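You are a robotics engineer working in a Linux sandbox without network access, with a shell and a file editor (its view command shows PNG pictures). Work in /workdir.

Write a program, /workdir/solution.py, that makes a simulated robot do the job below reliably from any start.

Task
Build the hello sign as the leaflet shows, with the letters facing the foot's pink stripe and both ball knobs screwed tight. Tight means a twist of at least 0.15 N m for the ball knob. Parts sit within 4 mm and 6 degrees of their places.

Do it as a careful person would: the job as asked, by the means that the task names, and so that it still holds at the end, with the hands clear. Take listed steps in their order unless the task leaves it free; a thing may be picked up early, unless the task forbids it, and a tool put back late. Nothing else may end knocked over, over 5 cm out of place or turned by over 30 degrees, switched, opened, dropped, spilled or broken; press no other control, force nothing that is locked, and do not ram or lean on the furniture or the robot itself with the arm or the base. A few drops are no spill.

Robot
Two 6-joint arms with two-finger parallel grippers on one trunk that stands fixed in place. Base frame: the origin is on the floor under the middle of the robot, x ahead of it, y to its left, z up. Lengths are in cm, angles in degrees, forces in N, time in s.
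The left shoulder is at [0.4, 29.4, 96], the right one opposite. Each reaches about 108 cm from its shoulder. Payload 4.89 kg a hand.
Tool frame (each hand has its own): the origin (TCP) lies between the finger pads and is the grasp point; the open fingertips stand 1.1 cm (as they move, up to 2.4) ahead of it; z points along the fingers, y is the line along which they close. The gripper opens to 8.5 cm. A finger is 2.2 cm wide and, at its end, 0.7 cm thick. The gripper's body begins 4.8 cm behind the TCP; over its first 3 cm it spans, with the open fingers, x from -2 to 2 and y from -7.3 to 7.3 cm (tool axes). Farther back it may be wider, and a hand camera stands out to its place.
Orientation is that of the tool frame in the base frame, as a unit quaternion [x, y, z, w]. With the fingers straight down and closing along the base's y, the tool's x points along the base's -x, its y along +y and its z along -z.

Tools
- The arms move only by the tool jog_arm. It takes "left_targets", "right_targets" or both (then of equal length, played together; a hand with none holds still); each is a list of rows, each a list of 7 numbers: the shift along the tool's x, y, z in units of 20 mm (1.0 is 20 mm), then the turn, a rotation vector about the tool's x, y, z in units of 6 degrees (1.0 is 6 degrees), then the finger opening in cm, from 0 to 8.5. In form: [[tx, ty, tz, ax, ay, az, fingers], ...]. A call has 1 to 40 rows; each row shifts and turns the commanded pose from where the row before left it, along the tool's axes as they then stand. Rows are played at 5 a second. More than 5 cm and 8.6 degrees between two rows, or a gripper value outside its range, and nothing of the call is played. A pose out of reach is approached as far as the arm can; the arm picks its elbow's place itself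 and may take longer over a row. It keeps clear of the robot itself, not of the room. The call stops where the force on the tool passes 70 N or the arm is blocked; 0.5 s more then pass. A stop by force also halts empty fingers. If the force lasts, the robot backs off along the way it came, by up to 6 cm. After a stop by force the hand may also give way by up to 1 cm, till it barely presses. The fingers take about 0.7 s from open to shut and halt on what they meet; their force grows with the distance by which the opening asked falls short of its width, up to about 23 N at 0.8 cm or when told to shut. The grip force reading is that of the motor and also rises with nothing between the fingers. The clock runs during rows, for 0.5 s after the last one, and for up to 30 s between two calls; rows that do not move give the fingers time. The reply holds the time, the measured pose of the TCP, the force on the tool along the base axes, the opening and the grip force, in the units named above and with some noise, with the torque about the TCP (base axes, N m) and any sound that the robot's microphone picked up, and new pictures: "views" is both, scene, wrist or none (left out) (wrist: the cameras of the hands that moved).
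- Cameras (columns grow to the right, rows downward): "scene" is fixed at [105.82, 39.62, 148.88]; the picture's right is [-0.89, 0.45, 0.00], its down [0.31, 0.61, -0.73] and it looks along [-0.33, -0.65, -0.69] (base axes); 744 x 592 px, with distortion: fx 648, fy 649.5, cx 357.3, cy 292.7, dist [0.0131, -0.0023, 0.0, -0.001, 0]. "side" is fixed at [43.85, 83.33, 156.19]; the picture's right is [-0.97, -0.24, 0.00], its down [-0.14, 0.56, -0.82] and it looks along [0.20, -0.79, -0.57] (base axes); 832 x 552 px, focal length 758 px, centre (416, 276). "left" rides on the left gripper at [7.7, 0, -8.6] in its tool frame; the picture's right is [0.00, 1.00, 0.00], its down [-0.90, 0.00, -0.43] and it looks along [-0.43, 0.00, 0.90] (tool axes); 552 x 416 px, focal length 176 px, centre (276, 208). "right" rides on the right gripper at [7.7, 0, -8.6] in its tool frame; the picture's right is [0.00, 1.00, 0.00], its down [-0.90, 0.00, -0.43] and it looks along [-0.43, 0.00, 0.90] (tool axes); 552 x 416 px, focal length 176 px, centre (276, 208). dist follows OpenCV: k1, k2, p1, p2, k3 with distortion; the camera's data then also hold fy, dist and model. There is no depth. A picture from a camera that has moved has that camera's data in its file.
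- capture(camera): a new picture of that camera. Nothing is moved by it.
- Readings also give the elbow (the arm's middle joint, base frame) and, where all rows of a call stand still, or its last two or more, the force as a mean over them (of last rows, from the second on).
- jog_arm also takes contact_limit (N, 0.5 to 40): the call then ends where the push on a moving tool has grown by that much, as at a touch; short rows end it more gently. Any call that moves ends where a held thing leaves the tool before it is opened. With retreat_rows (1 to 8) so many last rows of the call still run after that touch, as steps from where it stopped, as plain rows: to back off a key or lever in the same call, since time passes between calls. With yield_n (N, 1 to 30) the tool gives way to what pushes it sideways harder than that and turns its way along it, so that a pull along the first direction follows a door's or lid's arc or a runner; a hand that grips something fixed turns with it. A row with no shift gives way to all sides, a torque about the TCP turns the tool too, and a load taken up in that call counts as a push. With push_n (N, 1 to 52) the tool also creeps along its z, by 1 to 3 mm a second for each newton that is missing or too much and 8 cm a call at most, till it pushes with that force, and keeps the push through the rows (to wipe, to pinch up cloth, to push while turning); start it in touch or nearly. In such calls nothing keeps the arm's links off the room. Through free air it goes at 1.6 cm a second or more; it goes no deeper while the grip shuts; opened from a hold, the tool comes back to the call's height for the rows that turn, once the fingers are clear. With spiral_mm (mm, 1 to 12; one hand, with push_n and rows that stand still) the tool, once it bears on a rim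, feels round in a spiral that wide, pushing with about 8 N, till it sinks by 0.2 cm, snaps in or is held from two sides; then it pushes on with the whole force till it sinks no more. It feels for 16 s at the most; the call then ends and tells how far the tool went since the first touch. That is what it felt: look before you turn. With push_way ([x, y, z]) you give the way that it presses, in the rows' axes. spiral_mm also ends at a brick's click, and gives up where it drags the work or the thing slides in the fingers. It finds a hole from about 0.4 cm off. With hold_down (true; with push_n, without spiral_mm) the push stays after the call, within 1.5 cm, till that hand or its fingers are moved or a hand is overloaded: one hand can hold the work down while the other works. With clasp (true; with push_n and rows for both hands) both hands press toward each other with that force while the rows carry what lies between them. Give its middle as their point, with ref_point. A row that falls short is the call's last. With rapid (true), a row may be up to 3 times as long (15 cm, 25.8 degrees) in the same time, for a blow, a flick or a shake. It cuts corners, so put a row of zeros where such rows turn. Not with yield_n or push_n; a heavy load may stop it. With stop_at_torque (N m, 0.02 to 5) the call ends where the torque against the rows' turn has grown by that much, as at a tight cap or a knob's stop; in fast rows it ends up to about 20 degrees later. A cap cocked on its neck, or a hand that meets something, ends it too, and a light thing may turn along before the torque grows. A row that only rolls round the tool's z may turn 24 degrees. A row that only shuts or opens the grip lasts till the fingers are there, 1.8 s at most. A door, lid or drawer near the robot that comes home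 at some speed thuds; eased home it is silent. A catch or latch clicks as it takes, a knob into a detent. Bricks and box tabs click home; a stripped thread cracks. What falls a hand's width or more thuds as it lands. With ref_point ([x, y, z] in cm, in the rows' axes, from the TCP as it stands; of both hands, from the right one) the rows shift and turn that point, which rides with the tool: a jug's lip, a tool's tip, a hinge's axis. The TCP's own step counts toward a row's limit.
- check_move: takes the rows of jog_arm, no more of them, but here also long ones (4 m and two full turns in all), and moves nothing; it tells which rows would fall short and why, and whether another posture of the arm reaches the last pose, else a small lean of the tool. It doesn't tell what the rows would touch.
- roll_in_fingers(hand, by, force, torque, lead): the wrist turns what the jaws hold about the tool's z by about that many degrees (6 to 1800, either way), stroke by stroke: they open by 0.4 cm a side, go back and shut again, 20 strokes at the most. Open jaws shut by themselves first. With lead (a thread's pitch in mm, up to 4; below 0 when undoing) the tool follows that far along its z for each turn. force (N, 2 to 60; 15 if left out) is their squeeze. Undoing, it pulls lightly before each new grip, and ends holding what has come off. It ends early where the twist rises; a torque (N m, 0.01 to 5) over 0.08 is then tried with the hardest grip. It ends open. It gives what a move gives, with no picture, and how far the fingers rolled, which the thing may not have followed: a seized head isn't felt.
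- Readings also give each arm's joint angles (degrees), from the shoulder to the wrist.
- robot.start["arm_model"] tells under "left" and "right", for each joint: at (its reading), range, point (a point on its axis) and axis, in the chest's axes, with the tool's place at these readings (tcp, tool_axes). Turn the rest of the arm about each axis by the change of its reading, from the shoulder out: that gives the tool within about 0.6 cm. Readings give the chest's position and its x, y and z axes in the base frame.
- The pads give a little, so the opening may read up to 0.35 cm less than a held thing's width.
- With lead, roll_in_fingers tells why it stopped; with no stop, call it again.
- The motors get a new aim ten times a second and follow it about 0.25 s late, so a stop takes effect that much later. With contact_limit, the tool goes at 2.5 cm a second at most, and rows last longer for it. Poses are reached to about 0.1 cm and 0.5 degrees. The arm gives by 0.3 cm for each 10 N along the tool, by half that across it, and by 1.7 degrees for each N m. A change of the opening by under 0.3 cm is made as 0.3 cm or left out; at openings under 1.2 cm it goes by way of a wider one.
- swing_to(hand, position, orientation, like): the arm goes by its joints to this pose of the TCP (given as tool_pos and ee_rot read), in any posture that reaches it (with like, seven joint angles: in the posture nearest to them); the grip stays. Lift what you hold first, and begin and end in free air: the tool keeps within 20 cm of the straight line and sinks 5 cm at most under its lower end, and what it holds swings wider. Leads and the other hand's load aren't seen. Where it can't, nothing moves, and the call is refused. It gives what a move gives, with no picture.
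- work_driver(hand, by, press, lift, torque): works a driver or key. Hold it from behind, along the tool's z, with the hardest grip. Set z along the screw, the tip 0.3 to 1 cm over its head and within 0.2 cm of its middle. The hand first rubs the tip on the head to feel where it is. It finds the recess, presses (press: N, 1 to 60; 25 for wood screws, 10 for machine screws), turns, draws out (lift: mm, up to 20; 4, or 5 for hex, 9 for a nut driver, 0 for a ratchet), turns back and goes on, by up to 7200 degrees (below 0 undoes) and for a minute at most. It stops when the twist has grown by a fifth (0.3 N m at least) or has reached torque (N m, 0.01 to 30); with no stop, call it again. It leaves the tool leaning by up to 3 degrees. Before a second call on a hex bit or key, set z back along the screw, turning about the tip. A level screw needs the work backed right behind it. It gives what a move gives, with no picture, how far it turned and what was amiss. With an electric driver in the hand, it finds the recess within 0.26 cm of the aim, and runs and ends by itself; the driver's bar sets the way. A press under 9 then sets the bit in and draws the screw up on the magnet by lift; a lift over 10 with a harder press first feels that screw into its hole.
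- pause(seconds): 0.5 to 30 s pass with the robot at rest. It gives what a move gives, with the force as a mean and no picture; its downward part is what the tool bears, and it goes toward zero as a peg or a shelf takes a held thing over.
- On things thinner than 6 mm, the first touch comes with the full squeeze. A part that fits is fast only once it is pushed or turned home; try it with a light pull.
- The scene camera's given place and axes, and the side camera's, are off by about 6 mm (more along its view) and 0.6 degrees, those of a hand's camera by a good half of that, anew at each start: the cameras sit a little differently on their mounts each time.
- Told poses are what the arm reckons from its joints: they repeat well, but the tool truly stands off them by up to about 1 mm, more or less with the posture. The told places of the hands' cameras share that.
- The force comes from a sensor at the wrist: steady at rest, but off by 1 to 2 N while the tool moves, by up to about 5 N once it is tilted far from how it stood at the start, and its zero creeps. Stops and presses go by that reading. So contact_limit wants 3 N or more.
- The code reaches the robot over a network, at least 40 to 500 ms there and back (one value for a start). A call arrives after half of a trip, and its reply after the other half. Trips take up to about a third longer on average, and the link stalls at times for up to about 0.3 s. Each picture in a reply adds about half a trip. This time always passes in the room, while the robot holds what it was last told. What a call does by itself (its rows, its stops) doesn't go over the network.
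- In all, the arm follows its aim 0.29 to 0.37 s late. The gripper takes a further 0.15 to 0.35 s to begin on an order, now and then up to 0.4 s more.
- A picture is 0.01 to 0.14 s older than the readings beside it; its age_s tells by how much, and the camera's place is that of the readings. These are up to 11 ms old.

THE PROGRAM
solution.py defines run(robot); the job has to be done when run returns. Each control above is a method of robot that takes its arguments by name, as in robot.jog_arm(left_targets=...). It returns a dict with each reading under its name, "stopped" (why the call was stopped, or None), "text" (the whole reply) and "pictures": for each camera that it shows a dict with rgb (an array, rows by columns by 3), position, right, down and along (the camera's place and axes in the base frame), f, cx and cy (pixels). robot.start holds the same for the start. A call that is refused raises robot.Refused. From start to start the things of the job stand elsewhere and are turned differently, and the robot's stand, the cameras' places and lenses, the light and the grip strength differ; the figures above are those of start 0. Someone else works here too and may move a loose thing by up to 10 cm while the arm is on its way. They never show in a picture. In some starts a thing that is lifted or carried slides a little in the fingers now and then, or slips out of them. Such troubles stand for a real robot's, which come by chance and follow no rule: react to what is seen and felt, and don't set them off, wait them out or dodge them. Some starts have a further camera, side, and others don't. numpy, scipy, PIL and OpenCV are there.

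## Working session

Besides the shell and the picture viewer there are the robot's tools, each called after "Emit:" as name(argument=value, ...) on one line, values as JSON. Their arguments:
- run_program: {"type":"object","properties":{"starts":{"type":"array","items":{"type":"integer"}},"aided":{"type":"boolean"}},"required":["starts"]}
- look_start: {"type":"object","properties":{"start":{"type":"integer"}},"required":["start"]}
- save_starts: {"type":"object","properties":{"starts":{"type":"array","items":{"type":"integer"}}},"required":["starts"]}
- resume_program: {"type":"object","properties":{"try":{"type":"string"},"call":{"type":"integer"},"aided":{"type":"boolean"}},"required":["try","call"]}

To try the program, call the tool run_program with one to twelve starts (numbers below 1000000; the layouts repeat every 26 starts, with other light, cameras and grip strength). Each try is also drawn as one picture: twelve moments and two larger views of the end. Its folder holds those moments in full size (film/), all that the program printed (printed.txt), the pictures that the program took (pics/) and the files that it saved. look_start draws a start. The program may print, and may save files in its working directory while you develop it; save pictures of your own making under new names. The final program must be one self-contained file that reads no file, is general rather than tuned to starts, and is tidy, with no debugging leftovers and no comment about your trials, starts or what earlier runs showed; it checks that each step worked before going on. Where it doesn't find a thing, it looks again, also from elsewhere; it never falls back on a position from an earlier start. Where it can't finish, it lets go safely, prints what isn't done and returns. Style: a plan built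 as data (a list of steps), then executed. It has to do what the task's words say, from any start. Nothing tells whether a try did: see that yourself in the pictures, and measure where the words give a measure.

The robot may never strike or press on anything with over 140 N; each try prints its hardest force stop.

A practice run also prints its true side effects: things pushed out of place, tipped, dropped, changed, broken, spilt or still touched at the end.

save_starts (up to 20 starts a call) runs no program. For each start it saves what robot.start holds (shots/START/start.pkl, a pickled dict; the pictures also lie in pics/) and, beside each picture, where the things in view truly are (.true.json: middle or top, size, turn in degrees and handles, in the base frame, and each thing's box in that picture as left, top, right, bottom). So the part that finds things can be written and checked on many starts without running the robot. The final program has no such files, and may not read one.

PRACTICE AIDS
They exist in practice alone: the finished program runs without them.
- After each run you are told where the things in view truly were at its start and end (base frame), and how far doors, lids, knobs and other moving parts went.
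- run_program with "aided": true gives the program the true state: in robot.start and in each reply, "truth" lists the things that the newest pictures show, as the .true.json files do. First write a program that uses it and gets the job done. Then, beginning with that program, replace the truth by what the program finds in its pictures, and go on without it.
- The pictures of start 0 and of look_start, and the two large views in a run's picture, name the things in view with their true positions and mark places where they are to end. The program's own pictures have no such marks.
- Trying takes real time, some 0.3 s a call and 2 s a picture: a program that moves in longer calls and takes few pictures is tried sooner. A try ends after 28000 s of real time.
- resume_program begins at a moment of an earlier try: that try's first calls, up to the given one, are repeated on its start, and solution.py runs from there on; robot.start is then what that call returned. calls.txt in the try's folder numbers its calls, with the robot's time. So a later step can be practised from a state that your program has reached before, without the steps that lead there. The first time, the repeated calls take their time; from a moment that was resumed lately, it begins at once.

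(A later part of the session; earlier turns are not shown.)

```bash
cd /workdir && cat dev/a_geom.py dev/b_arm.py dev/c_kit.py
```

```text
"""Builds the HELLO sign.

Lengths are in cm and angles in degrees. A pose is a 4 x 4 matrix in the base frame.
"""
import collections
import contextlib
import functools
import itertools
from dataclasses import astuple, dataclass, field

import cv2
import numpy as np
from scipy.spatial import ConvexHull
from scipy.spatial.transform import Rotation


# ---------------------------------------------------------------- geometry

X, Y, Z = np.eye(3)


def unit(v):
    v = np.asarray(v, float)
    return v / np.maximum(np.linalg.norm(v, axis=-1, keepdims=True), 1e-12)


def pose(place=(0, 0, 0), axes=None):
    place = np.asarray(place, float)
    axes = np.eye(3) if axes is None else np.asarray(axes, float)
    out = np.zeros(np.broadcast_shapes(place.shape[:-1], axes.shape[:-2]) + (4, 4))
    out[..., :3, :3], out[..., :3, 3], out[..., 3, 3] = axes, place, 1
    return out


def shift(x=0.0, y=0.0, z=0.0):
    return pose(np.stack(np.broadcast_arrays(x, y, z), -1))


def turn(axis, degrees):
    vectors = np.radians(np.asarray(degrees, float))[..., None] * unit(axis)
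    axes = Rotation.from_rotvec(vectors.reshape(-1, 3)).as_matrix()
    return pose(axes=axes.reshape(vectors.shape + (3,)))


def aimed(place, z, y):
    """The pose at a place whose z is as given and whose y is as near as can be to the one given."""
    z = unit(z)
    x = unit(np.cross(y, z))
    return pose(place, np.stack(np.broadcast_arrays(x, np.cross(z, x), z), -1))


def inverse(frame):
    axes = np.swapaxes(frame[..., :3, :3], -1, -2)
    return pose(-(axes @ frame[..., :3, 3:])[..., 0], axes)


def carry(frame, points):
    return np.asarray(points, float) @ np.swapaxes(frame[..., :3, :3], -1, -2) + frame[..., None, :3, 3]


def twisted(frame, twist):
    """The frame shifted and turned along its own axes by six numbers (cm, radians)."""
    return frame @ pose(twist[:3], Rotation.from_rotvec(twist[3:]).as_matrix())


def twist_between(a, b):
    step = inverse(a) @ b
    return np.r_[step[:3, 3], Rotation.from_matrix(step[:3, :3]).as_rotvec()]


def apart(a, b):
    """Distance (cm) and angle (degrees) between two poses."""
    twist = twist_between(a, b)
    return np.linalg.norm(twist[:3]), np.degrees(np.linalg.norm(twist[3:]))


def between(a, b, count):
    """Poses along the straight way from a (left out) to b."""
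    share = np.arange(1, count + 1)[:, None] / count
    twist = twist_between(a, b)
    return a @ pose(share * twist[:3], Rotation.from_rotvec(share * twist[3:]).as_matrix())


def heading(direction):
    return np.degrees(np.arctan2(direction[1], direction[0]))


def grid(xs, ys, z=0.0):
    return np.stack(np.broadcast_arrays(np.asarray(xs, float)[:, None], ys, z), -1)


@dataclass
class Boxes:
    """Oriented boxes: their poses and half sizes."""
    frames: np.ndarray
    halves: np.ndarray

    @staticmethod
    def spanning(*spans):
        """Upright boxes, each given as (x0, x1, y0, y1, z0, z1)."""
        spans = np.array(spans, float).reshape(-1, 3, 2)
        return Boxes(pose(spans.mean(2)), np.abs(spans[..., 1] - spans[..., 0]) / 2)

    @staticmethod
    def joined(groups):
        groups = [Boxes.spanning(), *groups]
        return Boxes(np.concatenate([g.frames for g in groups]), np.concatenate([g.halves for g in groups]))

    def at(self, frame):
        return Boxes(frame @ self.frames, self.halves)

    def grown(self, by):
        return Boxes(self.frames, np.maximum(self.halves + by, 1e-3))

    def only(self, which):
        return Boxes(self.frames[which], self.halves[which])

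    def corners(self):
        signs = np.array(list(itertools.product((-1, 1), repeat=3)))
        return carry(self.frames, self.halves[:, None] * signs).reshape(-1, 3)

    def local(self, points):
        axes = self.frames[:, :3, :3]
        offsets = np.einsum("kij,ki->kj", axes, self.frames[:, :3, 3])
        flat = points.reshape(-1, 3) @ axes.transpose(1, 0, 2).reshape(3, -1)
        return flat.reshape(points.shape[:-1] + offsets.shape) - offsets

    def distances(self, points):
        """Distance from each point to each box; 0 inside."""
        beyond = np.maximum(np.abs(self.local(points)) - self.halves, 0)
        return np.sqrt(np.einsum("...i,...i->...", beyond, beyond))

    def hide(self, eye, points):
        """Which of a list of points have a box between them and the eye. A box round the eye hides nothing."""
        rays, starts = points - eye, self.local(eye)
        along = unit(rays) @ (self.frames[:, :3, 3] - eye).T
        n, k = np.nonzero(along * np.abs(along) > (starts ** 2).sum(1) - (self.halves ** 2).sum(1))
        way = np.einsum("nij,ni->nj", self.frames[k, :3, :3], rays[n])
        way = np.where(np.abs(way) < 1e-9, 1e-9, way)
        middle, spread = -starts[k] / way, self.halves[k] / np.abs(way)
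        enter, leave = (middle - spread).max(1), (middle + spread).min(1)
        return np.bincount(n[(enter < leave) & (enter < 1) & (enter > 0)], minlength=len(points)) > 0


NOTHING = Boxes.spanning()


def separation(frames_a, halves_a, frames_b, halves_b):
    """The widest gap between paired boxes along any separating axis; negative where they overlap."""
    back = np.swapaxes(frames_a[:, :3, :3], 1, 2)
    axes = back @ frames_b[:, :3, :3]
    offset = (back @ (frames_b[:, :3, 3:] - frames_a[:, :3, 3:]))[..., 0]
    size = np.abs(axes)
    gap_a = np.abs(offset) - halves_a - np.einsum("nij,nj->ni", size, halves_b)
    gap_b = np.abs(np.einsum("nij,ni->nj", axes, offset)) - halves_b - np.einsum("nij,ni->nj", size, halves_a)
    one, two = [1, 2, 0], [2, 0, 1]
    across = (np.abs(offset[:, two, None] * axes[:, one] - offset[:, one, None] * axes[:, two])
              - halves_a[:, one, None] * size[:, two] - halves_a[:, two, None] * size[:, one]
              - halves_b[:, None, one] * size[:, :, two] - halves_b[:, None, two] * size[:, :, one])
    length = np.sqrt(np.maximum(1 - axes ** 2, 1e-12))
    gap_c = np.where(length > 0.05, across / length, -np.inf)
    return np.maximum(np.maximum(gap_a.max(1), gap_b.max(1)), gap_c.max((1, 2)))


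def clearance(frames, halves, obstacles, enough):
    """For each of many sets of boxes, how far it stays from the obstacles, up to `enough`."""
    halves = np.broadcast_to(halves, frames.shape[:2] + (3,))
    result = np.full(len(frames), float(enough))
    if not frames.size or not len(obstacles.frames):
        return result
    centres, radii = frames[..., :3, 3], np.linalg.norm(halves, axis=-1)
    middle = centres.mean(1)
    extent = (np.linalg.norm(centres - middle[:, None], axis=-1) + radii).max(1)
    sets, others = np.nonzero(obstacles.distances(middle) < extent[:, None] + enough)
    for first in range(0, len(sets), 20000):
        n, k = sets[first:first + 20000], others[first:first + 20000]
        local = (centres[n] - obstacles.frames[k, None, :3, 3]) @ obstacles.frames[k, :3, :3]
        beyond = np.maximum(np.abs(local) - obstacles.halves[k, None], 0)
        pair, m = np.nonzero(np.einsum("...i,...i->...", beyond, beyond) < (radii[n] + enough) ** 2)
        n, k = n[pair], k[pair]
        np.minimum.at(result, n, separation(frames[n, m], halves[n, m], obstacles.frames[k], obstacles.halves[k]))
    return result


# ---------------------------------------------------------------- the robot's build

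UPPER_ARM, FOREARM, WRIST_ASIDE, WRIST_ON, HAND_LENGTH = 42.5, 39.2, 13.4, 10.0, 24.2
JOINT_LOW = np.array([-165, -90, 11, -60, 18, -173.5])
JOINT_HIGH = np.array([165, 105, 158, 268, 162, 173.5])
JOINT_SWEEP = np.radians([85, 85, 55, 30, 27, 12])
TOOL_AT_ZERO = pose(axes=[[-1, 0, 0], [0, 0, 1], [0, 1, 0]])
CAMERA_IN_TOOL = aimed((7.7, 0, -8.6), (-0.43, 0, 0.903), (-0.903, 0, -0.43))
WIDEST = 8.5
ARM_BALLS = [np.array(balls, float) for balls in (
    [(0, 13.8, z, 7.5) for z in (-27, -18, -9, 0)] + [(0, 7, 0, 7.0), (0, 0.7, 0, 7.0)],
    [(0, 0.7, z, 6.8) for z in (-31, -25, -19, -14, -9, -4.5, 0)] + [(0, 8, 0, 4.7)],
    [(x, 0, 0, 4.7) for x in (-12, -8, -4)],
    [(0, 0, z, 4.5) for z in (-26.3, -22, -18, -15)])]
ARM_RADII = np.concatenate(ARM_BALLS)[:, 3]
FOREARM_BALLS = slice(0, 14)
HAND_MARGINS = np.array([0.1] * 2 + [0.15] * 2 + [0.3] * 9)[:, None]


class Linkage:
    """One arm's kinematics, elbow up and wrist outward. The left arm is the right one's mirror image."""

    def __init__(self, side, start):
        self.side = side
        self.base = np.add(start["chest position"], start["arm_model"][side]["point"][0])
        hand = 1 if side == "right" else -1
        self.mirror = pose(self.base, np.diag([1, hand, 1]))
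        self.unmirror = np.diag([1.0, hand, 1, 1])

    def links(self, joints):
        """The frames of the turret, the elbow, the forearm's end and the wrist, and the tool's pose."""
        q = np.moveaxis(np.asarray(joints, float), -1, 0)
        turret = self.mirror @ turn(Z, q[0])
        elbow = turret @ turn(Y, q[1]) @ shift(z=UPPER_ARM)
        end = elbow @ turn(Y, q[2]) @ shift(z=FOREARM)
        wrist = end @ turn(Y, -q[3]) @ shift(WRIST_ON, WRIST_ASIDE)
        tool = wrist @ turn(X, -q[4]) @ turn(Y, q[5]) @ TOOL_AT_ZERO @ shift(z=HAND_LENGTH) @ self.unmirror
        return turret, elbow, end, wrist, tool

    def tool(self, joints):
        return self.links(joints)[-1]

    def solve(self, tools):
        """Joint angles for tool poses, and whether each pose is within reach."""
        local = inverse(self.mirror) @ tools @ self.unmirror
        wrist = local[..., :3, 3] - HAND_LENGTH * local[..., :3, 2]
        out = np.sqrt(np.maximum(wrist[..., 0] ** 2 + wrist[..., 1] ** 2 - WRIST_ASIDE ** 2, 1e-9))
        swing = np.arctan2(wrist[..., 1], wrist[..., 0]) - np.arctan2(WRIST_ASIDE, out)
        m = turn(Z, -np.degrees(swing)) @ local @ inverse(TOOL_AT_ZERO)
        pitch = np.arctan2(-m[..., 0, 1], -m[..., 2, 1])
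        bend = np.arccos(np.clip(m[..., 1, 1], -1, 1))
        roll = np.arctan2(-m[..., 1, 0], m[..., 1, 2])
        far, high = out - WRIST_ON * np.cos(pitch), wrist[..., 2] + WRIST_ON * np.sin(pitch)
        cosine = (far ** 2 + high ** 2 - UPPER_ARM ** 2 - FOREARM ** 2) / (2 * UPPER_ARM * FOREARM)
        elbow = np.arccos(np.clip(cosine, -1, 1))
        shoulder = np.arctan2(far, high) - np.arctan2(FOREARM * np.sin(elbow), UPPER_ARM + FOREARM * np.cos(elbow))
        joints = np.degrees(np.stack([swing, shoulder, elbow, shoulder + elbow - pitch, bend, roll], -1))
        joints[..., 3] = (joints[..., 3] + 76) % 360 - 76
        return joints, ((joints >= JOINT_LOW) & (joints <= JOINT_HIGH)).all(-1)

    def balls(self, links):
        """The middles of the balls that stand for the arm."""
        return np.concatenate([carry(frame, balls[:, :3]) for frame, balls in zip(links[1:], ARM_BALLS)], -2)

    def boxes(self, joints, gap):
        """The whole arm and its hand as boxes."""
        links = self.links(joints)
        turret, elbow = links[0][:3, 3], links[1][:3, 3]
        upper_arm = np.linspace(turret, elbow, 6) + 13.8 * links[0][:3, 1]
        middles, radii = np.vstack([self.balls(links), upper_arm]), np.r_[ARM_RADII, [6.5] * 6]
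        return Boxes.joined([Boxes(pose(middles), np.outer(radii, [0.9] * 3)),
                             hand_shape(round(float(gap), 1)).grown(0.1).at(links[-1])])


def fingertip(gap):
    """How far the fingertips stand ahead of the TCP at an opening."""
    return np.sqrt(5.7 ** 2 - (np.asarray(gap) / 2 - 0.55) ** 2) - 3.27


@functools.lru_cache(None)
def hand_shape(gap):
    """The hand as boxes in the tool frame; the pads come first."""
    tip, inner = float(fingertip(gap)), gap / 2
    spans = [(1.1, 0.7, 3.75, 0.0), (0.8, 1.25, 4.2, 0.7), (1.4, 3.1, 5.4, 3.8)]
    fingers = Boxes.spanning(*[(-x, x, side * inner, side * (inner + y), tip - back, tip - front)
                               for x, y, back, front in spans for side in (-1, 1)])
    ends = np.array([(0, inner + 2.5, tip - 5), (0, min(5.9 + 0.15 * gap, 6.6), -6.2 - 0.29 * gap)])
    ends = np.array([ends * (1, -1, 1), ends])
    along = ends[:, 1] - ends[:, 0]
    levers = Boxes(aimed(ends.mean(1), along, X), np.tile([0.6, 1.4, np.linalg.norm(along[0]) / 2 + 0.5], (2, 1)))
    body = Boxes.spanning((-1.95, 1.95, -inner - 1.6, inner + 1.6, -6.5, tip - 4.1), (-2, 2, -6.4, 6.4, -9.7, -6.0),
                          (-3.75, 3.75, -3.9, 3.9, -14, -7.9), (-5.6, -3, -1.8, 1.8, -12, -8),
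                          (3.7, 9.9, -1.3, 1.3, -12.4, -8.1))
    return Boxes.joined([fingers, levers, body])


# ---------------------------------------------------------------- the kit

HUES = {  # how a colour differs from the table's: direction and its spread, least and most strength
    "table": (0, 999, -1, 0.14), "white": (-135, 45, 0.13, 0.75), "pale": (80, 45, 0.1, 0.55), "brown": (35, 30, 0.22, 1.15),
    "gold": (76, 19, 0.36, 9), "orange": (25, 19, 0.62, 9), "pink": (-37, 20, 0.38, 1.8), "red": (-10, 16, 0.75, 9),
    "teal": (-172, 19, 0.65, 9), "blue": (-130, 20, 0.5, 9), "purple": (-78, 21, 0.45, 9), "green": (160, 40, 0.2, 1.3)}
SHADES = {  # how a patch differs from what is round it: weights of its red, green, blue and weakest channel
    "bright": (0.67, 0.67, 0.67, 0), "dark": (-0.67, -0.67, -0.67, 0), "whiter": (0, 0, 0, 1.3),
    "yellower": (0, 1.3, -1.3, 0), "redder": (2, -2, 0, 0)}
COLOURS = [*HUES, *SHADES]


def slab(*span):
    return Boxes.spanning(span).corners()


def rings(place, *levels):
    """Points on circles round an upright line, each given by its height and radius."""
    return np.vstack([place + Z * z + 1.01 * radius * turn(Z, np.arange(0, 360, 22.5))[:, :3, 0] for z, radius in levels])


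class Look:
    """What a thing looks like: convex patches, each of one colour. The first one's is the thing's own."""

    def __init__(self, *patches):
        self.colour = COLOURS.index(patches[0][0])
        self.colours = np.array([COLOURS.index(colour) for colour, _ in patches])
        self.middles = np.array([points.mean(0) for _, points in patches])
        hulls = [ConvexHull(points) for _, points in patches]
        planes = [np.unique(hull.equations.round(5), axis=0) for hull in hulls]
        self.planes, self.firsts = np.vstack(planes), np.cumsum([0, *map(len, planes)])[:-1]
        samples = []
        for number, hull in enumerate(hulls):
            for face, corner in zip(*np.nonzero(hull.neighbors > np.arange(hull.nsimplex)[:, None])):
                normals = hull.equations[[face, hull.neighbors[face, corner]], :3]
                a, b = hull.points[np.delete(hull.simplices[face], corner)]
                count = int(min(np.linalg.norm(b - a) / 0.3, 40)) + 1
                if normals[0] @ normals[1] < 0.9999 and np.linalg.norm(b - a) > 0.06:
                    samples += [(a + (b - a) * (n + 0.5) / count, (b - a) / count, normals, number) for n in range(count)]
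        self.points, self.steps, self.normals, self.patches = map(np.array, zip(*samples))

    def outline(self, eye):
        """The samples that lie on the patches' outlines as seen from a place, and that the thing itself leaves free."""
        front = np.einsum("nki,ni->nk", self.normals, eye - self.points) > 0
        rim = np.flatnonzero(front[:, 0] != front[:, 1])
        slope = (self.points[rim] - eye) @ self.planes[:, :3].T
        share = -(self.planes @ (*eye, 1) + 0.004) / np.where(slope == 0, 1e-9, slope)
        enter = np.maximum.reduceat(np.where(slope < 0, share, -np.inf), self.firsts, 1)
        leave = np.minimum.reduceat(np.where(slope < 0, np.inf, share), self.firsts, 1)
        alike = self.colours[self.patches[rim], None] == self.colours
        return rim[~((enter < leave) & (leave > 0) & (alike | (enter < 1))).any(1)]


@dataclass
class Grasps:
    """Ways to hold a part: the tool's pose in the part's frame, the width held, and how little it is liked."""
    tools: np.ndarray
    widths: np.ndarray
    costs: np.ndarray

    @staticmethod
    def joined(groups):
        return Grasps(*(np.concatenate(column) for column in zip(*map(astuple, groups))))


def pinches(points, across, width, inward, angles, beyond, cost=0.0):
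    """Grasps that close along `across`, come along `inward` turned by each angle, and pass each point by `beyond`."""
    tools, costs = [], []
    for point, angle, side in itertools.product(points, angles, (1, -1)):
        way = turn(across, angle)[:3, :3] @ inward
        depth, aside = beyond(angle) if callable(beyond) else (beyond, 0)
        tools.append(aimed(point + way * (depth - fingertip(width)) + aside * np.cross(across, way), way, side * across))
        costs.append(cost(angle) if callable(cost) else cost)
    return Grasps(np.array(tools), np.full(len(tools), width), np.array(costs, float))


def down_to(floor):
    """How far slanted pads pass a point, and stand aside of it, to cover it best with a corner `floor` beyond it."""
    def beyond(angle):
        sine, cosine = abs(np.sin(np.radians(angle))), np.cos(np.radians(angle))
        edge = min(1.1, floor / (2 * sine + 1e-9))
        return (floor - edge * sine) / cosine, np.sign(angle) * (1.1 - edge)
    return beyond


def by_slant(per_degree, straight=0.0):
    return lambda angle: straight + per_degree * abs(angle)


@dataclass(eq=False)
class Kind:
    """A sort of thing.

    `alike` are the turns that leave it the same, `twins` those that leave its outline the same; `rests` are the ways
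    to set it down on the table, and `lies` the ways in which it may be found there. `telltale` is the place that tells
    the twins apart, and `face` the side from which that is seen best.
    """
    name: str
    boxes: Boxes
    look: Look
    grasps: Grasps = None
    alike: np.ndarray = field(default_factory=lambda: np.eye(4)[None])
    twins: np.ndarray = field(default_factory=lambda: np.eye(4)[None])
    rests: tuple = ()
    lies: tuple = (np.eye(4),)
    telltale: tuple = None
    face: tuple = (0, 0, 0)

    def __post_init__(self):
        self.middle = self.boxes.frames[0, :3, 3]
        self.telltale = self.middle if self.telltale is None else self.telltale
        if self.grasps is not None and np.abs(self.boxes.corners()).max() > 3:    # long enough to meet the hand
            hands = [hand_shape(width + 0.2).at(tool) for tool, width in zip(self.grasps.tools, self.grasps.widths)]
            room = clearance(np.array([hand.frames for hand in hands]), np.array([hand.halves for hand in hands]),
                             self.boxes, 1)
            self.grasps = Grasps(*(column[room > 0.05] for column in astuple(self.grasps)))


SLANTS = (-60, -45, -30, -15, 0, 15, 30, 45, 60)
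ANY_TURN = turn(Z, np.arange(0, 360, 15))
HALF_TURN = turn(Z, [0, 180])
FLIPS = np.concatenate([HALF_TURN, turn(X, 180) @ HALF_TURN])
TABLE_TOP = 74.0

TABLE = Kind("table", Boxes.spanning((0, 70, 0, 200, -5, 0)),
             Look(*[(colour, slab(0, 65, 0, 130, -0.01, 0)) for colour in ("table", "bright")]))

BOARD = turn(Y, 30)
LEAFLET = Kind("leaflet", Boxes.spanning((-0.2, 6, -21.2, 21.2, 0, 30.2)).at(BOARD),
               Look(("white", carry(BOARD, slab(0, 0.05, -21, 21, 0, 29.7)))))

FOOT = Kind(
    "foot", Boxes.spanning((-10, 10, -4, 4, 0, 4)),
    Look(("white", slab(-10, 10, -4, 4, 0, 4)), ("bright", slab(-10, 10, -4, 4, 3.99, 4.01)),
         ("redder", slab(-6, 6, -4.02, -4, 1.65, 2.35)),
         *[("dark", slab(x - 1.03, x + 1.03, -1.23, 1.23, 4.01, 4.02)) for x in (-4, 4)],
         *[("dark", rings((x, y, 0), (4.01, 0.34), (4.02, 0.34))) for x, y in ((-8, 2.1), (-8, -2.1), (8, 0))]),
    Grasps.joined([pinches([(x, 0, 2.6)], Y, 8.0, -Z, SLANTS[1:-1], 0.8, abs(x)) for x in (-1.5, 0, 1.5)]),
    twins=HALF_TURN)

BLOCK_HOLES = (-2.75, 2.75)
BLOCK = Kind(
    "tulip block", Boxes.spanning((-10.8, 10.8, -2.5, 2.5, 0, 3.2)),
    Look(("pale", slab(-10.8, 10.8, -2.5, 2.5, 0, 3.2)), ("bright", slab(-10.8, 10.8, -2.5, 2.5, 3.19, 3.21)),
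         *[("dark", rings((x, 0, 0), (3.21, 0.34), (3.22, 0.34))) for x in BLOCK_HOLES]),
    alike=HALF_TURN)

HOLDER = Kind(
    "tile holder", Boxes.spanning((-11, 11, -4.4, 4.4, 0, 1.0), *[
        (x - 1.0, x + 1.0, y - 0.6, y + 0.6, 1.0, 2.3) for x in np.arange(-2, 3) * 4.6 for y in (-3.8, 3.8)]),
    Look(("pale", slab(-11, 11, -4.4, 4.4, 0, 1.0)), ("bright", slab(-11, 11, -4.4, 4.4, 0.99, 1.01))),
    alike=HALF_TURN)

LYING_POST = shift(z=[1, 1.2, 1, 1.2]) @ turn(Y, 90) @ turn(Z, [0, 90, 180, 270]) @ shift(z=-12)
POST = Kind(
    "post", Boxes.spanning((-1, 1, -1.2, 1.2, 0, 22.5), (-0.6, -0.1, -0.25, 0.25, 22.5, 24.7)),
    Look(("brown", slab(-1, 0.25, -1.2, 1.2, 0, 22.5)),
         *[("brown", slab(0.2, 1, 0.4 * side, 1.2 * side, 0, 22.5)) for side in (-1, 1)],
         ("yellower", rings((-0.35, 0, 0), (22.5, 0.26), (24.6, 0.26)))),
    Grasps.joined(
        [pinches([(0, 0, z)], X, 2.0, side * Y, SLANTS, down_to(0.95), abs(z - 14) / 12)
         for z in (6, 10, 14, 17, 20) for side in (1, -1)]
        + [pinches([(0, 0, z)], Y, 2.4, side * X, SLANTS, down_to(0.75), abs(z - 14) / 12)
           for z in (6, 10, 14, 19) for side in (1, -1)]
        + [pinches([(0, 0, 21.3)], Y, 2.4, -Z, (-30, -15, 0, 15, 30), 0.5)]),
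    twins=shift(z=11.25) @ FLIPS @ shift(z=-11.25),
    rests=(*LYING_POST, np.eye(4)),
    lies=(shift(z=1.2) @ turn(X, 90) @ shift(z=-11.25), shift(z=1) @ turn(Y, 90) @ shift(z=-11.25)),
    telltale=(-0.35, 0, 23), face=(0, 0, 0.4))

TILE_RESTS = (shift(z=1.9), shift(z=0.6) @ turn(X, -90), shift(z=0.75) @ turn(X, 90))
TILE_GRASPS = Grasps.joined(
    [pinches([(0, -0.1, 0.6)], Y, 1.4, -Z, SLANTS, lambda angle: (1 - 0.015 * abs(angle), 0), by_slant(0.03)),
     pinches([(0, -0.1, -0.6)], Y, 1.4, Z, SLANTS, lambda angle: (1 - 0.015 * abs(angle), 0), 1.0),
     pinches([(1.0, -0.1, 0)], Y, 1.4, -X, (-45, -30, 0, 30, 45), 0.7, 1.0),
     pinches([(-1.0, -0.1, 0)], Y, 1.4, X, (-45, -30, 0, 30, 45), 0.7, 1.0),
     pinches([(2.3, -0.1, 1.0)], Y, 1.4, -Z, (38, 48), 0.8, 2.5),
     pinches([(-2.3, -0.1, 1.0)], Y, 1.4, -Z, (-38, -48), 0.8, 2.5),
     pinches([(0, 0, 0)], X, 7.4, Y, SLANTS, down_to(0.45), 1.5),
     pinches([(0, 0, 0)], X, 7.4, -Y, SLANTS, down_to(0.45), 1.5),
     pinches([(0, 0, 0)], X, 7.4, -Z, (-15, 0, 15), 0.3, 1.5),
     pinches([(0, 0, 0)], Z, 3.8, Y, SLANTS, down_to(0.45), 1.0),
     pinches([(0, 0, 0)], Z, 3.8, -Y, SLANTS, down_to(0.45), 1.0)])


def tile(letter, colour, strokes, symmetric=False):
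    """A letter tile; each stroke of its letter is given by its corners (x, z)."""
    return Kind(
        f"letter {letter}", Boxes.spanning((-2.9, 2.9, -0.8, 0.6, -1.9, 1.9), (-3.7, 3.7, -0.33, 0.33, -1.9, 1.9)),
        Look((colour, slab(-2.9, 2.9, -0.6, 0.6, -1.9, 1.9)), (colour, slab(-3.7, 3.7, -0.33, 0.33, -1.9, 1.9)),
             *[("whiter", np.array([(x, y, z) for x, z in stroke for y in (-0.8, -0.6)])) for stroke in strokes]),
        TILE_GRASPS, twins=HALF_TURN if symmetric else FLIPS, rests=TILE_RESTS,
        lies=TILE_RESTS[:2], face=(0, -1, 0))


def bar(x0, x1, z0, z1):
    return list(itertools.product((x0, x1), (z0, z1)))


STEM, BASE = bar(-1.08, -0.46, -1.35, 1.35), bar(-0.5, 1.05, -1.35, -0.74)
TILE_H = tile("H", "pink", [STEM, bar(0.46, 1.08, -1.35, 1.35), bar(-0.5, 0.5, -0.3, 0.3)], symmetric=True)
TILE_E = tile("E", "teal", [STEM, BASE, bar(-0.5, 1.05, 0.74, 1.35), bar(-0.5, 0.75, -0.3, 0.3)])
TILE_L = tile("L", "blue", [STEM, BASE])
TILE_O = tile("O", "orange", [[turn(Z, angle + end)[:2, 0] * size for end in (-24, 24)
                               for size in ((0.66, 0.8), (1.3, 1.44))] for angle in range(0, 360, 45)], symmetric=True)

RAIL = Kind(
    "rail", Boxes.spanning((-6, 6, -1.3, 1.3, -0.6, 0.6)),
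    Look(("brown", slab(-6, 6, -1.3, 1.3, -0.6, 0.6)), ("dark", slab(-0.62, 0.62, -0.5, 0.5, 0.6, 0.61)),
         *[("dark", rings((x, 0, 0), (0.6, 0.35), (0.61, 0.35))) for x in (-4.35, 4.35)]),
    Grasps.joined([pinches([(x, 0, 0)], Y, 2.6, -Z, SLANTS[1:-1], down_to(0.4), by_slant(0.02, abs(x) / 3))
                   for x in (-4.5, -2.5, 0, 2.5, 4.5)]),
    alike=HALF_TURN, rests=(shift(z=0.6),), lies=(shift(z=0.6), shift(z=1.3) @ turn(X, 90)))

KNOB_RESTS = (shift(z=1.35) @ turn(Y, -75), shift(z=1.9))
KNOB_UP = KNOB_RESTS[0][2, :3]
KNOB = Kind(
    "knob", Boxes.spanning((-1, 1, -1, 1, -1, 1), (-0.7, 0.7, -0.7, 0.7, -1.9, 0)),
    Look(("gold", rings(0, *[(1.35 * np.sin(a), 1.35 * np.cos(a)) for a in np.radians(np.arange(-60, 81, 20))])),
         ("gold", rings(0, (-1.9, 0.9), (-0.9, 0.9)))),
    Grasps.joined([pinches([(0, 0, 0)], Y, 2.7, -Z, np.arange(0, 76, 12.5), 0.6)]
                  + [pinches([(0, 0, 0)], unit(Y + skew * Z), 2.7, unit(skew * Y - Z), (50, 75), 0.6, 0.8)
                     for skew in (-0.2, 0.2)]
                  + [pinches([-0.3 * np.sign(across[2]) * across], across, 3.3, -KNOB_UP, (-57, -47, -35, 0, 35, 47, 57), 0.5, 30)
                     for across in turn(KNOB_UP, [30, 54, 78, 102, 126, 150])[:, :3, 1]]),
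    alike=ANY_TURN, twins=turn(KNOB_UP, np.arange(0, 360, 30)), rests=KNOB_RESTS, lies=KNOB_RESTS)

LOBE = np.vstack([carry(shift(0.8, 0, 3.5) @ turn(X, 90), rings(0, (-0.6, 1), (0.6, 1))), slab(0, 0.2, -0.6, 0.6, 1.3, 2)])
FLAT_HEART = shift(z=0.7) @ turn(X, 90) @ shift(z=-3)
HEART = Kind(
    "heart", Boxes.spanning((-1.8, 1.8, -0.6, 0.6, 1.1, 4.5), (-0.6, 0.6, -0.5, 0.5, 0, 1.1)),
    Look(("red", LOBE), ("red", LOBE * (-1, 1, 1)), ("red", slab(-1.1, 1.1, -0.8, 0.8, 1.1, 1.3))),
    Grasps.joined([pinches([(0, 0, 3.2)], Y, 1.2, -Z, np.arange(-60, 61, 7.5), 0.7, by_slant(0.02)),
                   pinches([(0, 0, 3.4)], X, 3.6, -Z, np.arange(-60, 61, 7.5), 0.7, 1.0),
                   pinches([(0, 0, 3.5)], X, 3.6, Y, SLANTS, down_to(0.5), 2.0),
                   pinches([(0, 0, 2.25)], Z, 4.5, Y, SLANTS, down_to(0.5), 2.0)]),
    alike=HALF_TURN, rests=(FLAT_HEART, np.eye(4)), lies=(shift(z=2.1), FLAT_HEART))


def tulip(name, colour, length):
    head = length - 1.2
    lying = shift(z=1.2) @ turn(Y, 90 - np.degrees(0.9 / head)) @ shift(z=-head)
    return Kind(
        f"{name} tulip", Boxes.spanning((-1.2, 1.2, -1.2, 1.2, head - 1.2, length), (-0.3, 0.3, -0.3, 0.3, 0, head)),
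        Look((colour, rings(Z * length, (-3.1, 0.35), (-2.35, 0.95), (-1.3, 1.05), (0, 0.85))),
             ("green", rings(0, (0, 0.3), (length - 3.1, 0.3)))),
        Grasps.joined([pinches([(0, 0, head - 3.9)], Y, 0.6, -Z, (45, 60, 75), 0.8),
                       pinches([(0, 0, head)], Y, 2.4, -Z, SLANTS[4:], 0.8, 1.5),
                       pinches([(0, 0, head)], Y, 2.4, -X, SLANTS, down_to(0.85), 2.0),
                       pinches([(0, 0, head - 3.9)], Y, 0.6, -X, SLANTS, down_to(0.6), 2.5)]),
        alike=ANY_TURN, rests=(lying,), lies=(shift(z=0.6), lying))


TULIPS = RED_TULIP, PURPLE_TULIP, YELLOW_TULIP = (
    tulip("red", "red", 15.4), tulip("purple", "purple", 12.9), tulip("yellow", "gold", 10.4))
TILES = (TILE_H, TILE_E, TILE_L, TILE_O)
PARTS = (POST, *TILES, RAIL, KNOB, HEART, *TULIPS)
```

```bash
cd /workdir && cat dev/d_plan.py dev/e_arm.py
```

```text
# ---------------------------------------------------------------- planning

PLAY = 1.2          # the fingers open this much wider than what they take
RUN_IN = 4.5        # length of the straight way in to a grasp and out of it
ROOMY = 1.5         # clearance that is kept in free travel
REGRASP = 6.0       # cost of setting a part down and taking it anew
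ROLL = (-0.6, 3.0, 1.3)     # a fingertip that rolls a knob: where it starts, how far it goes, how far the knob goes


@dataclass
class Stance:
    """A pose in which a part stands by itself, and how far it has to rise from there to be well free.

    `host` is the thing that it is plugged into, if any, and `slant` how far the hand may lean there.
    """
    pose: np.ndarray
    rise: float = 1.0
    cost: float = 0.0
    host: object = None
    slant: float = 80.0


class Planner:
    def __init__(self, linkage):
        self.linkage = linkage
        self.random = np.random.default_rng(1)

    def slack(self, joints, gap, obstacles, load=None, enough=ROOMY):
        """How much room each posture leaves round the arm, the hand and what it holds, up to `enough`."""
        if len(joints) > 2000:
            return np.concatenate([self.slack(some, gap, obstacles, load, enough) for some in np.array_split(joints, 8)])
        links = self.linkage.links(joints)
        tools, balls = links[-1], self.linkage.balls(links)
        hand = hand_shape(round(float(gap), 1)).grown(HAND_MARGINS)
        boxes = hand if load is None else Boxes.joined([hand, load])
        room = clearance(tools[:, None] @ boxes.frames, boxes.halves, obstacles, enough)
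        room = np.minimum(room, (obstacles.distances(balls).min(-1) - ARM_RADII).min(-1) - 0.5)
        own = boxes.distances(carry(inverse(tools), balls[:, FOREARM_BALLS])).min(-1)
        return np.minimum(room, (own - ARM_RADII[FOREARM_BALLS]).min(-1) - 0.5)

    def strain(self, joints):
        """How awkward postures are: stretched out, or near a wrist's limit."""
        return (np.maximum(30 - joints[..., 2], 0) / 15 + np.maximum(np.abs(joints[..., 4] - 90) - 45, 0) / 25
                + np.maximum(np.abs(joints[..., 5]) - 150, 0) / 20)

    def rate(self, tools, widths, openings, rise, obstacles):
        """The cost of having the hand at each pose: it comes in open, shuts and rises. Infinite where it cannot."""
        stops = np.array([tools, tools @ shift(z=-RUN_IN / 2), tools @ shift(z=-RUN_IN), shift(z=rise) @ tools])
        joints, reached = self.linkage.solve(stops)
        fine = reached.all(0) & (np.abs(joints - joints[0]).max((0, 2)) < 70)
        room = np.where(fine, ROOMY, -1.0)
        for stop, gaps in ((0, openings), (2, openings), (1, openings), (0, widths), (3, widths)):
            for gap in np.unique(gaps[room > 0]):
                some = np.flatnonzero((gaps == gap) & (room > 0))
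                room[some] = np.minimum(room[some], self.slack(joints[stop, some], gap, obstacles, enough=1.0))
        slant = np.degrees(np.arccos(np.clip(-tools[:, 2, 2], -1, 1)))
        cost = self.strain(joints[0]) + (slant / 55) ** 2 + 1.5 * (1 - room) ** 2
        return np.where(room > 0, cost, np.inf)

    def path(self, start, goal, gap, obstacles, load=None, allowed=None):
        """Postures that lead from one to another clear of everything, or None. `allowed` vets the tool's poses."""
        ends = np.array([start, goal])
        for roomy, growth, rounds in ((3.0, 0.12, 16), (1.6, 0.05, 30), (0.8, 0.01, 80)):
            spare = np.minimum(self.slack(ends, gap, obstacles, load, roomy), roomy) - 0.1

            def free(joints):
                away = np.linalg.norm((joints[:, None] - ends) * JOINT_SWEEP, axis=-1)
                needed = np.minimum((spare + growth * away).min(1), roomy - 0.1)
                fine = self.slack(joints, gap, obstacles, load, roomy) >= needed
                return fine if allowed is None else fine & allowed(self.linkage.tool(joints))

            way = self.connect(ends, free, rounds)
            if way is not None:
                return self.shortened(way, free)
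        return None

    @staticmethod
    def advance(starts, goals, free, stride=1.0):
        """The share of each straight way that is free."""
        counts = (np.linalg.norm((goals - starts) * JOINT_SWEEP, axis=-1) / stride).astype(int) + 1
        done, going = np.zeros(len(starts), int), np.arange(len(starts))
        while len(going):
            steps = np.minimum(done[going, None] + np.arange(1, max(64 // len(going), 6) + 1), counts[going, None])
            joints = starts[going, None] + (steps / counts[going, None])[..., None] * (goals - starts)[going, None]
            fine = np.logical_and.accumulate(free(joints.reshape(-1, 6)).reshape(steps.shape), 1)
            done[going] = np.maximum(done[going], (steps * fine).max(1))
            going = going[fine[:, -1] & (done[going] < counts[going])]
        return done / counts

    def connect(self, ends, free, rounds):
        """Grows a tree of free ways from each end till the two meet."""
        nodes, parents, sides = ends, np.array([-1, -1]), np.array([0, 1])

        def grow(side, targets):
            nonlocal nodes, parents, sides
            own = np.flatnonzero(sides == side)
            near = own[np.linalg.norm((nodes[own] - targets[:, None]) * JOINT_SWEEP, axis=-1).argmin(1)]
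            share = self.advance(nodes[near], targets, free)
            kept = np.flatnonzero(share > 0)
            reached = nodes[near] + share[:, None] * (targets - nodes[near])
            nodes, parents = np.vstack([nodes, reached[kept]]), np.r_[parents, near[kept]]
            sides = np.r_[sides, np.full(len(kept), side)]
            return len(nodes) - len(kept) + np.arange(len(kept)), kept, share[kept]

        def lineage(node):
            return [] if node < 0 else [nodes[node], *lineage(parents[node])]

        fresh = np.array([1])
        for number in range(rounds):
            side = number % 2
            if len(fresh):
                added, kept, share = grow(side, nodes[fresh])
                if (share == 1).any():
                    ways = [np.array(lineage(a)[:0:-1] + lineage(b))
                            for a, b in zip(added[share == 1], fresh[kept[share == 1]])]
                    way = min(ways, key=lambda w: np.linalg.norm(np.diff(w, axis=0) * JOINT_SWEEP, axis=-1).sum())
                    return way[::-1] if side else way
            fresh = grow(side, self.detours(nodes[sides == side], nodes[sides != side]))[0]
        return None

    def detours(self, near, far, count=20):
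        """Random postures round and above some others, some of them part of the way to further ones."""
        near, far = self.random.choice(near, count), self.random.choice(far, count)
        tools = self.linkage.tool(near + np.clip(self.random.uniform(-1, 0.7, (count, 1)), 0, 1) * (far - near))
        spread = self.random.uniform(3, 16, (count, 1))
        step = spread * (self.random.uniform(0, 1, (count, 1)) * Z + self.random.normal(0, 0.4, (count, 3))
                         - self.random.uniform(0, 0.5, (count, 1)) * tools[:, :3, 2])
        sway = Rotation.from_rotvec(spread / 70 * self.random.normal(0, 1, (count, 3))).as_matrix()
        joints, reached = self.linkage.solve(pose(step) @ tools @ pose(axes=sway))
        return np.vstack([joints[reached], far[:1]])

    def shortened(self, way, free):
        """Cuts the corners of a way where that is free."""
        for _ in range(2 if len(way) > 2 else 0):
            dense = np.vstack([np.linspace(a, b, 3, endpoint=False) for a, b in zip(way, way[1:])] + [way[-1:]])[::-1]
            kept = [0]
            while kept[-1] < len(dense) - 1:
                later = dense[kept[-1] + 1:]
                share = self.advance(np.broadcast_to(dense[kept[-1]], later.shape), later, free)
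                kept.append(kept[-1] + 1 + np.flatnonzero(share == 1).max(initial=0))
            way = dense[kept]
        return way

    def prices(self, kind, stances, obstacles, wanted=True, askew=False, grasps=None):
        """For each stance and grasp: the least cost, the part's pose with it, and how much wider the fingers open."""
        grasps = grasps or kind.grasps
        poses = np.array([stance.pose for stance in stances])[:, None, None] @ kind.alike[:, None]
        wider = np.zeros((len(kind.alike), len(grasps.widths)))
        if askew:
            poses, wider = yielding(kind, poses[0], obstacles)
        tools = poses @ grasps.tools
        worth = wanted & (-tools[..., 2, 2] > np.cos(np.radians(stances[0].slant))) & (grasps.widths + wider <= 8)
        stance, like, grasp = np.nonzero(worth)
        rises, costs = np.array([(s.rise, s.cost) for s in stances])[stance].T
        widths, extra = grasps.widths[grasp], wider[like, grasp]
        table = np.full(worth.shape, np.inf)
        table[worth] = (self.rate(tools[worth], widths, np.minimum(widths + PLAY + extra, WIDEST), rises, obstacles)
                        + costs + 4 * np.sqrt(extra))
        best = table.argmin(1)
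        chosen = np.take_along_axis(tools, best[:, None, :, None, None], 1)[:, 0]
        return table.min(1), chosen @ inverse(grasps.tools), np.take_along_axis(wider, best, 0)

    def moves(self, kind, start, goals, stopovers, now, then=None):
        """Next moves that lead a part to one of its goals among the obstacles of `now`, the best first.

        `stopovers` gives the stances where it may be set down on the way. With `then`, the part only goes to a
        stopover for now, and the last move is to be made among those obstacles.
        """
        placing, place_poses, _ = self.prices(kind, goals, then or now)
        placing = placing + kind.grasps.costs
        finish, moves = placing.min(0), []
        if not np.isfinite(finish).any():
            return []
        if then is None:
            taking, take_poses, _ = self.prices(kind, [start], now, np.isfinite(finish))
            moves = [Move(taking[0, g] + finish[g], g, take_poses[0, g], 0.0, goals[k], place_poses[k, g], True)
                     for g, k in enumerate(placing.argmin(0)) if np.isfinite(taking[0, g] + finish[g])]
        if kind.rests and min((move.cost for move in moves), default=np.inf) > REGRASP:
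            moves += self.moves_by_way_of(kind, start, stopovers(), finish, now, then)
        return sorted(moves, key=lambda move: move.cost)

    def moves_by_way_of(self, kind, start, stances, finish, now, then):
        if not stances:
            return []
        taking, take_poses, wider = (column[0] for column in self.prices(kind, [start], now, askew=True))
        if not np.isfinite(taking).any():
            return []
        carrying = 0.3 * kind.grasps.costs
        wanted = (taking + carrying < (taking + carrying).min() + 8) | np.isfinite(finish)
        setting, set_poses, _ = self.prices(kind, stances, now, wanted)
        last = setting if then is None else self.prices(kind, stances, then, np.isfinite(finish))[0]
        onward = (last + finish).min(1)
        at_once = np.array([then is None or stance.host is None for stance in stances])
        if not np.isfinite(taking + setting + onward[:, None])[at_once].any():
            setting, set_poses, _ = self.prices(kind, stances, now, np.isfinite(taking) | (carrying < 2))
            for _ in range(2):
                via = (setting + carrying + REGRASP + onward[:, None]).min(0)
                onward = np.minimum(onward, (setting + via).min(1))
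        onward[~at_once] = np.inf
        total = taking + carrying + setting + REGRASP + onward[:, None]
        return [Move(total[k, g], g, take_poses[g], wider[g], stances[k], set_poses[k, g], False)
                for k, g in zip(*np.unravel_index(np.argsort(total, axis=None)[:40], total.shape))
                if np.isfinite(total[k, g])]

    def drags(self, kind, frame, shifts, obstacles, middle):
        """Drags that make a part easier to take, or else bring it nearer the work's middle, the best first."""
        body = kind.boxes.only([0]).at(frame)
        lengthwise = body.halves * (body.halves > 5)
        spots = np.unique(carry(body.frames[0], lengthwise * [[-0.7], [0], [0.7]]), axis=0)
        surface = carry(frame, kind.look.points)
        spots[:, 2] = [surface[np.linalg.norm((surface - spot)[:, :2], axis=1) < 2.2, 2].max() for spot in spots]
        tools = touches(spots)
        costs = np.linalg.norm((tools[:, :3, 3] - body.frames[0, :3, 3])[:, :2], axis=1) / 4
        costs += self.rate(tools, 0 * costs, 0 * costs, 1.0, obstacles)
        best = np.argsort(costs)[:min(np.isfinite(costs).sum(), 400)]
        if not len(best):
            return
        ease = np.array([np.exp(-self.prices(kind, [Stance(there)], obstacles, askew=True)[0] / 2).sum()
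                         + np.exp(-7 - np.linalg.norm(Thing(kind, there).middle - middle) / 5)
                         for there in (frame, *pose(shifts) @ frame)])
        topples = (kind is RAIL) * (np.abs(unit(shifts) @ frame[:3, 2]) > 0.9)
        gains = (ease[1:] + topples) / (1 + np.linalg.norm(shifts, axis=1) / 20) - 1.2 * ease[0]
        for step in shifts[np.argsort(-gains)[:(gains > 0).sum()]]:
            start, stroke, step = np.outer(ROLL, unit(step)) if kind is KNOB else (0 * step, step, step)
            cost = costs[best] + sum(self.rate(pose(start + share * stroke) @ tools[best], 0 * best, 0 * best, 1.0,
                                               obstacles) for share in (0, 0.5, 1))
            if np.isfinite(cost).any():
                yield Drag(pose(start) @ tools[best[cost.argmin()]], stroke, pose(step) @ frame)


def touches(spots):
    """Poses in which the lowest edge of the shut fingertips rests on one of some spots."""
    turns = (turn(Z, np.arange(0, 360, 7.5))[:, None, None] @ turn(Y, np.arange(180, 105, -5))[:, None]
             @ turn(Z, [0, 90, 180, 270])).reshape(-1, 4, 4)
    edges = np.sign(turns[:, 2, :3].round(6)) * (-1.1, -0.7, -fingertip(0))
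    return (pose(spots)[:, None] @ turns @ pose(-edges)).reshape(-1, 4, 4)


@dataclass
class Move:
    """Taking a part with one grasp and setting it somewhere."""
    cost: float
    grasp: int
    source: np.ndarray
    wider: float
    stance: Stance
    target: np.ndarray
    last: bool


@dataclass
class Drag:
    """A stroke of the shut fingers that slides a part toward a target."""
    tool: np.ndarray
    stroke: np.ndarray
    target: np.ndarray


def yielding(kind, likes, obstacles):
    """The poses that a part takes on when fingers shut on it askew, and how much wider they open for that.

    Both are given for each way and each grasp. A lying post rolls between the fingers, and flat sides turn to the pads.
    """
    widths = kind.grasps.widths
    poses, wider = [np.broadcast_to(like, kind.grasps.tools.shape) for like in likes], [0 * widths] * len(likes)
    for like in likes if kind in (RAIL, *TILES) else ():
        tools = like @ kind.grasps.tools
        pivots = (tools @ shift(z=fingertip(widths) - 0.6))[:, :3, 3]
        for angle in (-50, -40, -30, -15, 15, 30, 40, 50):
            poses.append(pose(pivots) @ turn(Z, angle) @ pose(-pivots) @ like)
            room = clearance((shift(z=0.3) @ poses[-1])[:, None] @ kind.boxes.frames, kind.boxes.halves, obstacles, 1)
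            span = (widths + 2.2 * np.sin(np.radians(abs(angle)))) / np.cos(np.radians(angle))
            wider.append(np.where((room > 0.25) & (np.abs(tools[:, 2, 1]) < 0.1), (span - widths).round(1), WIDEST))
    for angle in (-24, -16, -8, 8, 16, 24) if kind is POST else ():
        rolled = likes[0, 0] @ turn(Z, angle)
        upward = max((side * rolled[:3, axis] for axis in (0, 1) for side in (1, -1)), key=lambda way: way[2])
        poses.append(np.broadcast_to(pose(upward * abs(angle) / 26) @ rolled, poses[0].shape))
        wider.append(0 * widths + round(abs(angle) / 50, 1))
    return np.array(poses)[None], np.array(wider)


# ---------------------------------------------------------------- driving an arm

class Trouble(Exception):
    """Something did not go as it should have."""


class Blocked(Trouble):
    """No way was found to do something; nothing has been moved."""


class Arm:
    """One arm of the robot. Every move is reckoned from the pose that was last read."""

    def __init__(self, robot, side):
        self.robot, self.side = robot, side
        self.linkage = Linkage(side, robot.start)
        self.reading = robot.start
        self.opening = min(self.gap, WIDEST)

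    def read(self, name):
        return self.reading[f"{self.side}_{name}"]

    @property
    def tool(self):
        return pose(self.read("tool_pos"), Rotation.from_quat(self.read("ee_rot")).as_matrix())

    @property
    def joints(self):
        return np.delete(self.read("joint angles"), 2)

    @property
    def gap(self):
        return self.read("finger_gap")

    @property
    def boxes(self):
        return self.linkage.boxes(self.joints, self.gap)

    def call(self, control, **arguments):
        """Uses one of the robot's moving controls, and tells why that was stopped, if it was."""
        try:
            self.reading = getattr(self.robot, control)(**arguments)
        except self.robot.Refused as refusal:
            raise Trouble(str(refusal)) from refusal
        return self.reading["stopped"] or ""

    def jog(self, poses, **options):
        """Goes through the poses. Tells whether a limit that was set ended it early; any other stop is trouble."""
        steps = [twist_between(a, b) for a, b in zip([self.tool, *poses], poses)]
        rows = [[*map(float, step[:3] / 2), *map(float, np.degrees(step[3:]) / 6), float(self.opening)]
                for step in steps]
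        for first in range(0, len(rows), 40):
            stopped = self.call("jog_arm", **{f"{self.side}_targets": rows[first:first + 40]}, views="none", **options)
            if "as much as was asked" in stopped:
                return True
            if stopped:
                raise Trouble(stopped)
        return False

    def line(self, goal, stride=2.0, **options):
        distance, angle = apart(self.tool, goal)
        return self.jog(between(self.tool, goal, int(max(distance / stride, angle / 6)) + 1), **options)

    def stay(self, rows=3, **options):
        return self.jog([self.tool] * rows, **options)

    def follow(self, postures):
        """Goes along straight ways between postures, slowing at each of them."""
        for a, b in zip(postures, postures[1:]):
            fine = self.linkage.tool(np.linspace(a, b, 201))
            pace = np.array([apart(p, q) for p, q in zip(fine, fine[1:])]) / (3.0, 6.5)
            covered = np.r_[0, np.cumsum(pace.max(1))]
            count = int(covered[-1]) + 2
            share = np.linspace(0, 1, count + 2)[1:]
            eased = 0.7 * share + 0.3 * share * share * (3 - 2 * share)
            along = np.interp(eased * covered[-1], covered, np.linspace(0, 1, 201))
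            way = self.linkage.tool(a + along[:, None] * (b - a))
            self.jog(way)
            if apart(self.tool, way[-1])[0] > 1.5:
                raise Trouble("the arm did not get through")

    def grip(self, opening, **options):
        self.opening = opening
        self.stay(**options)
```

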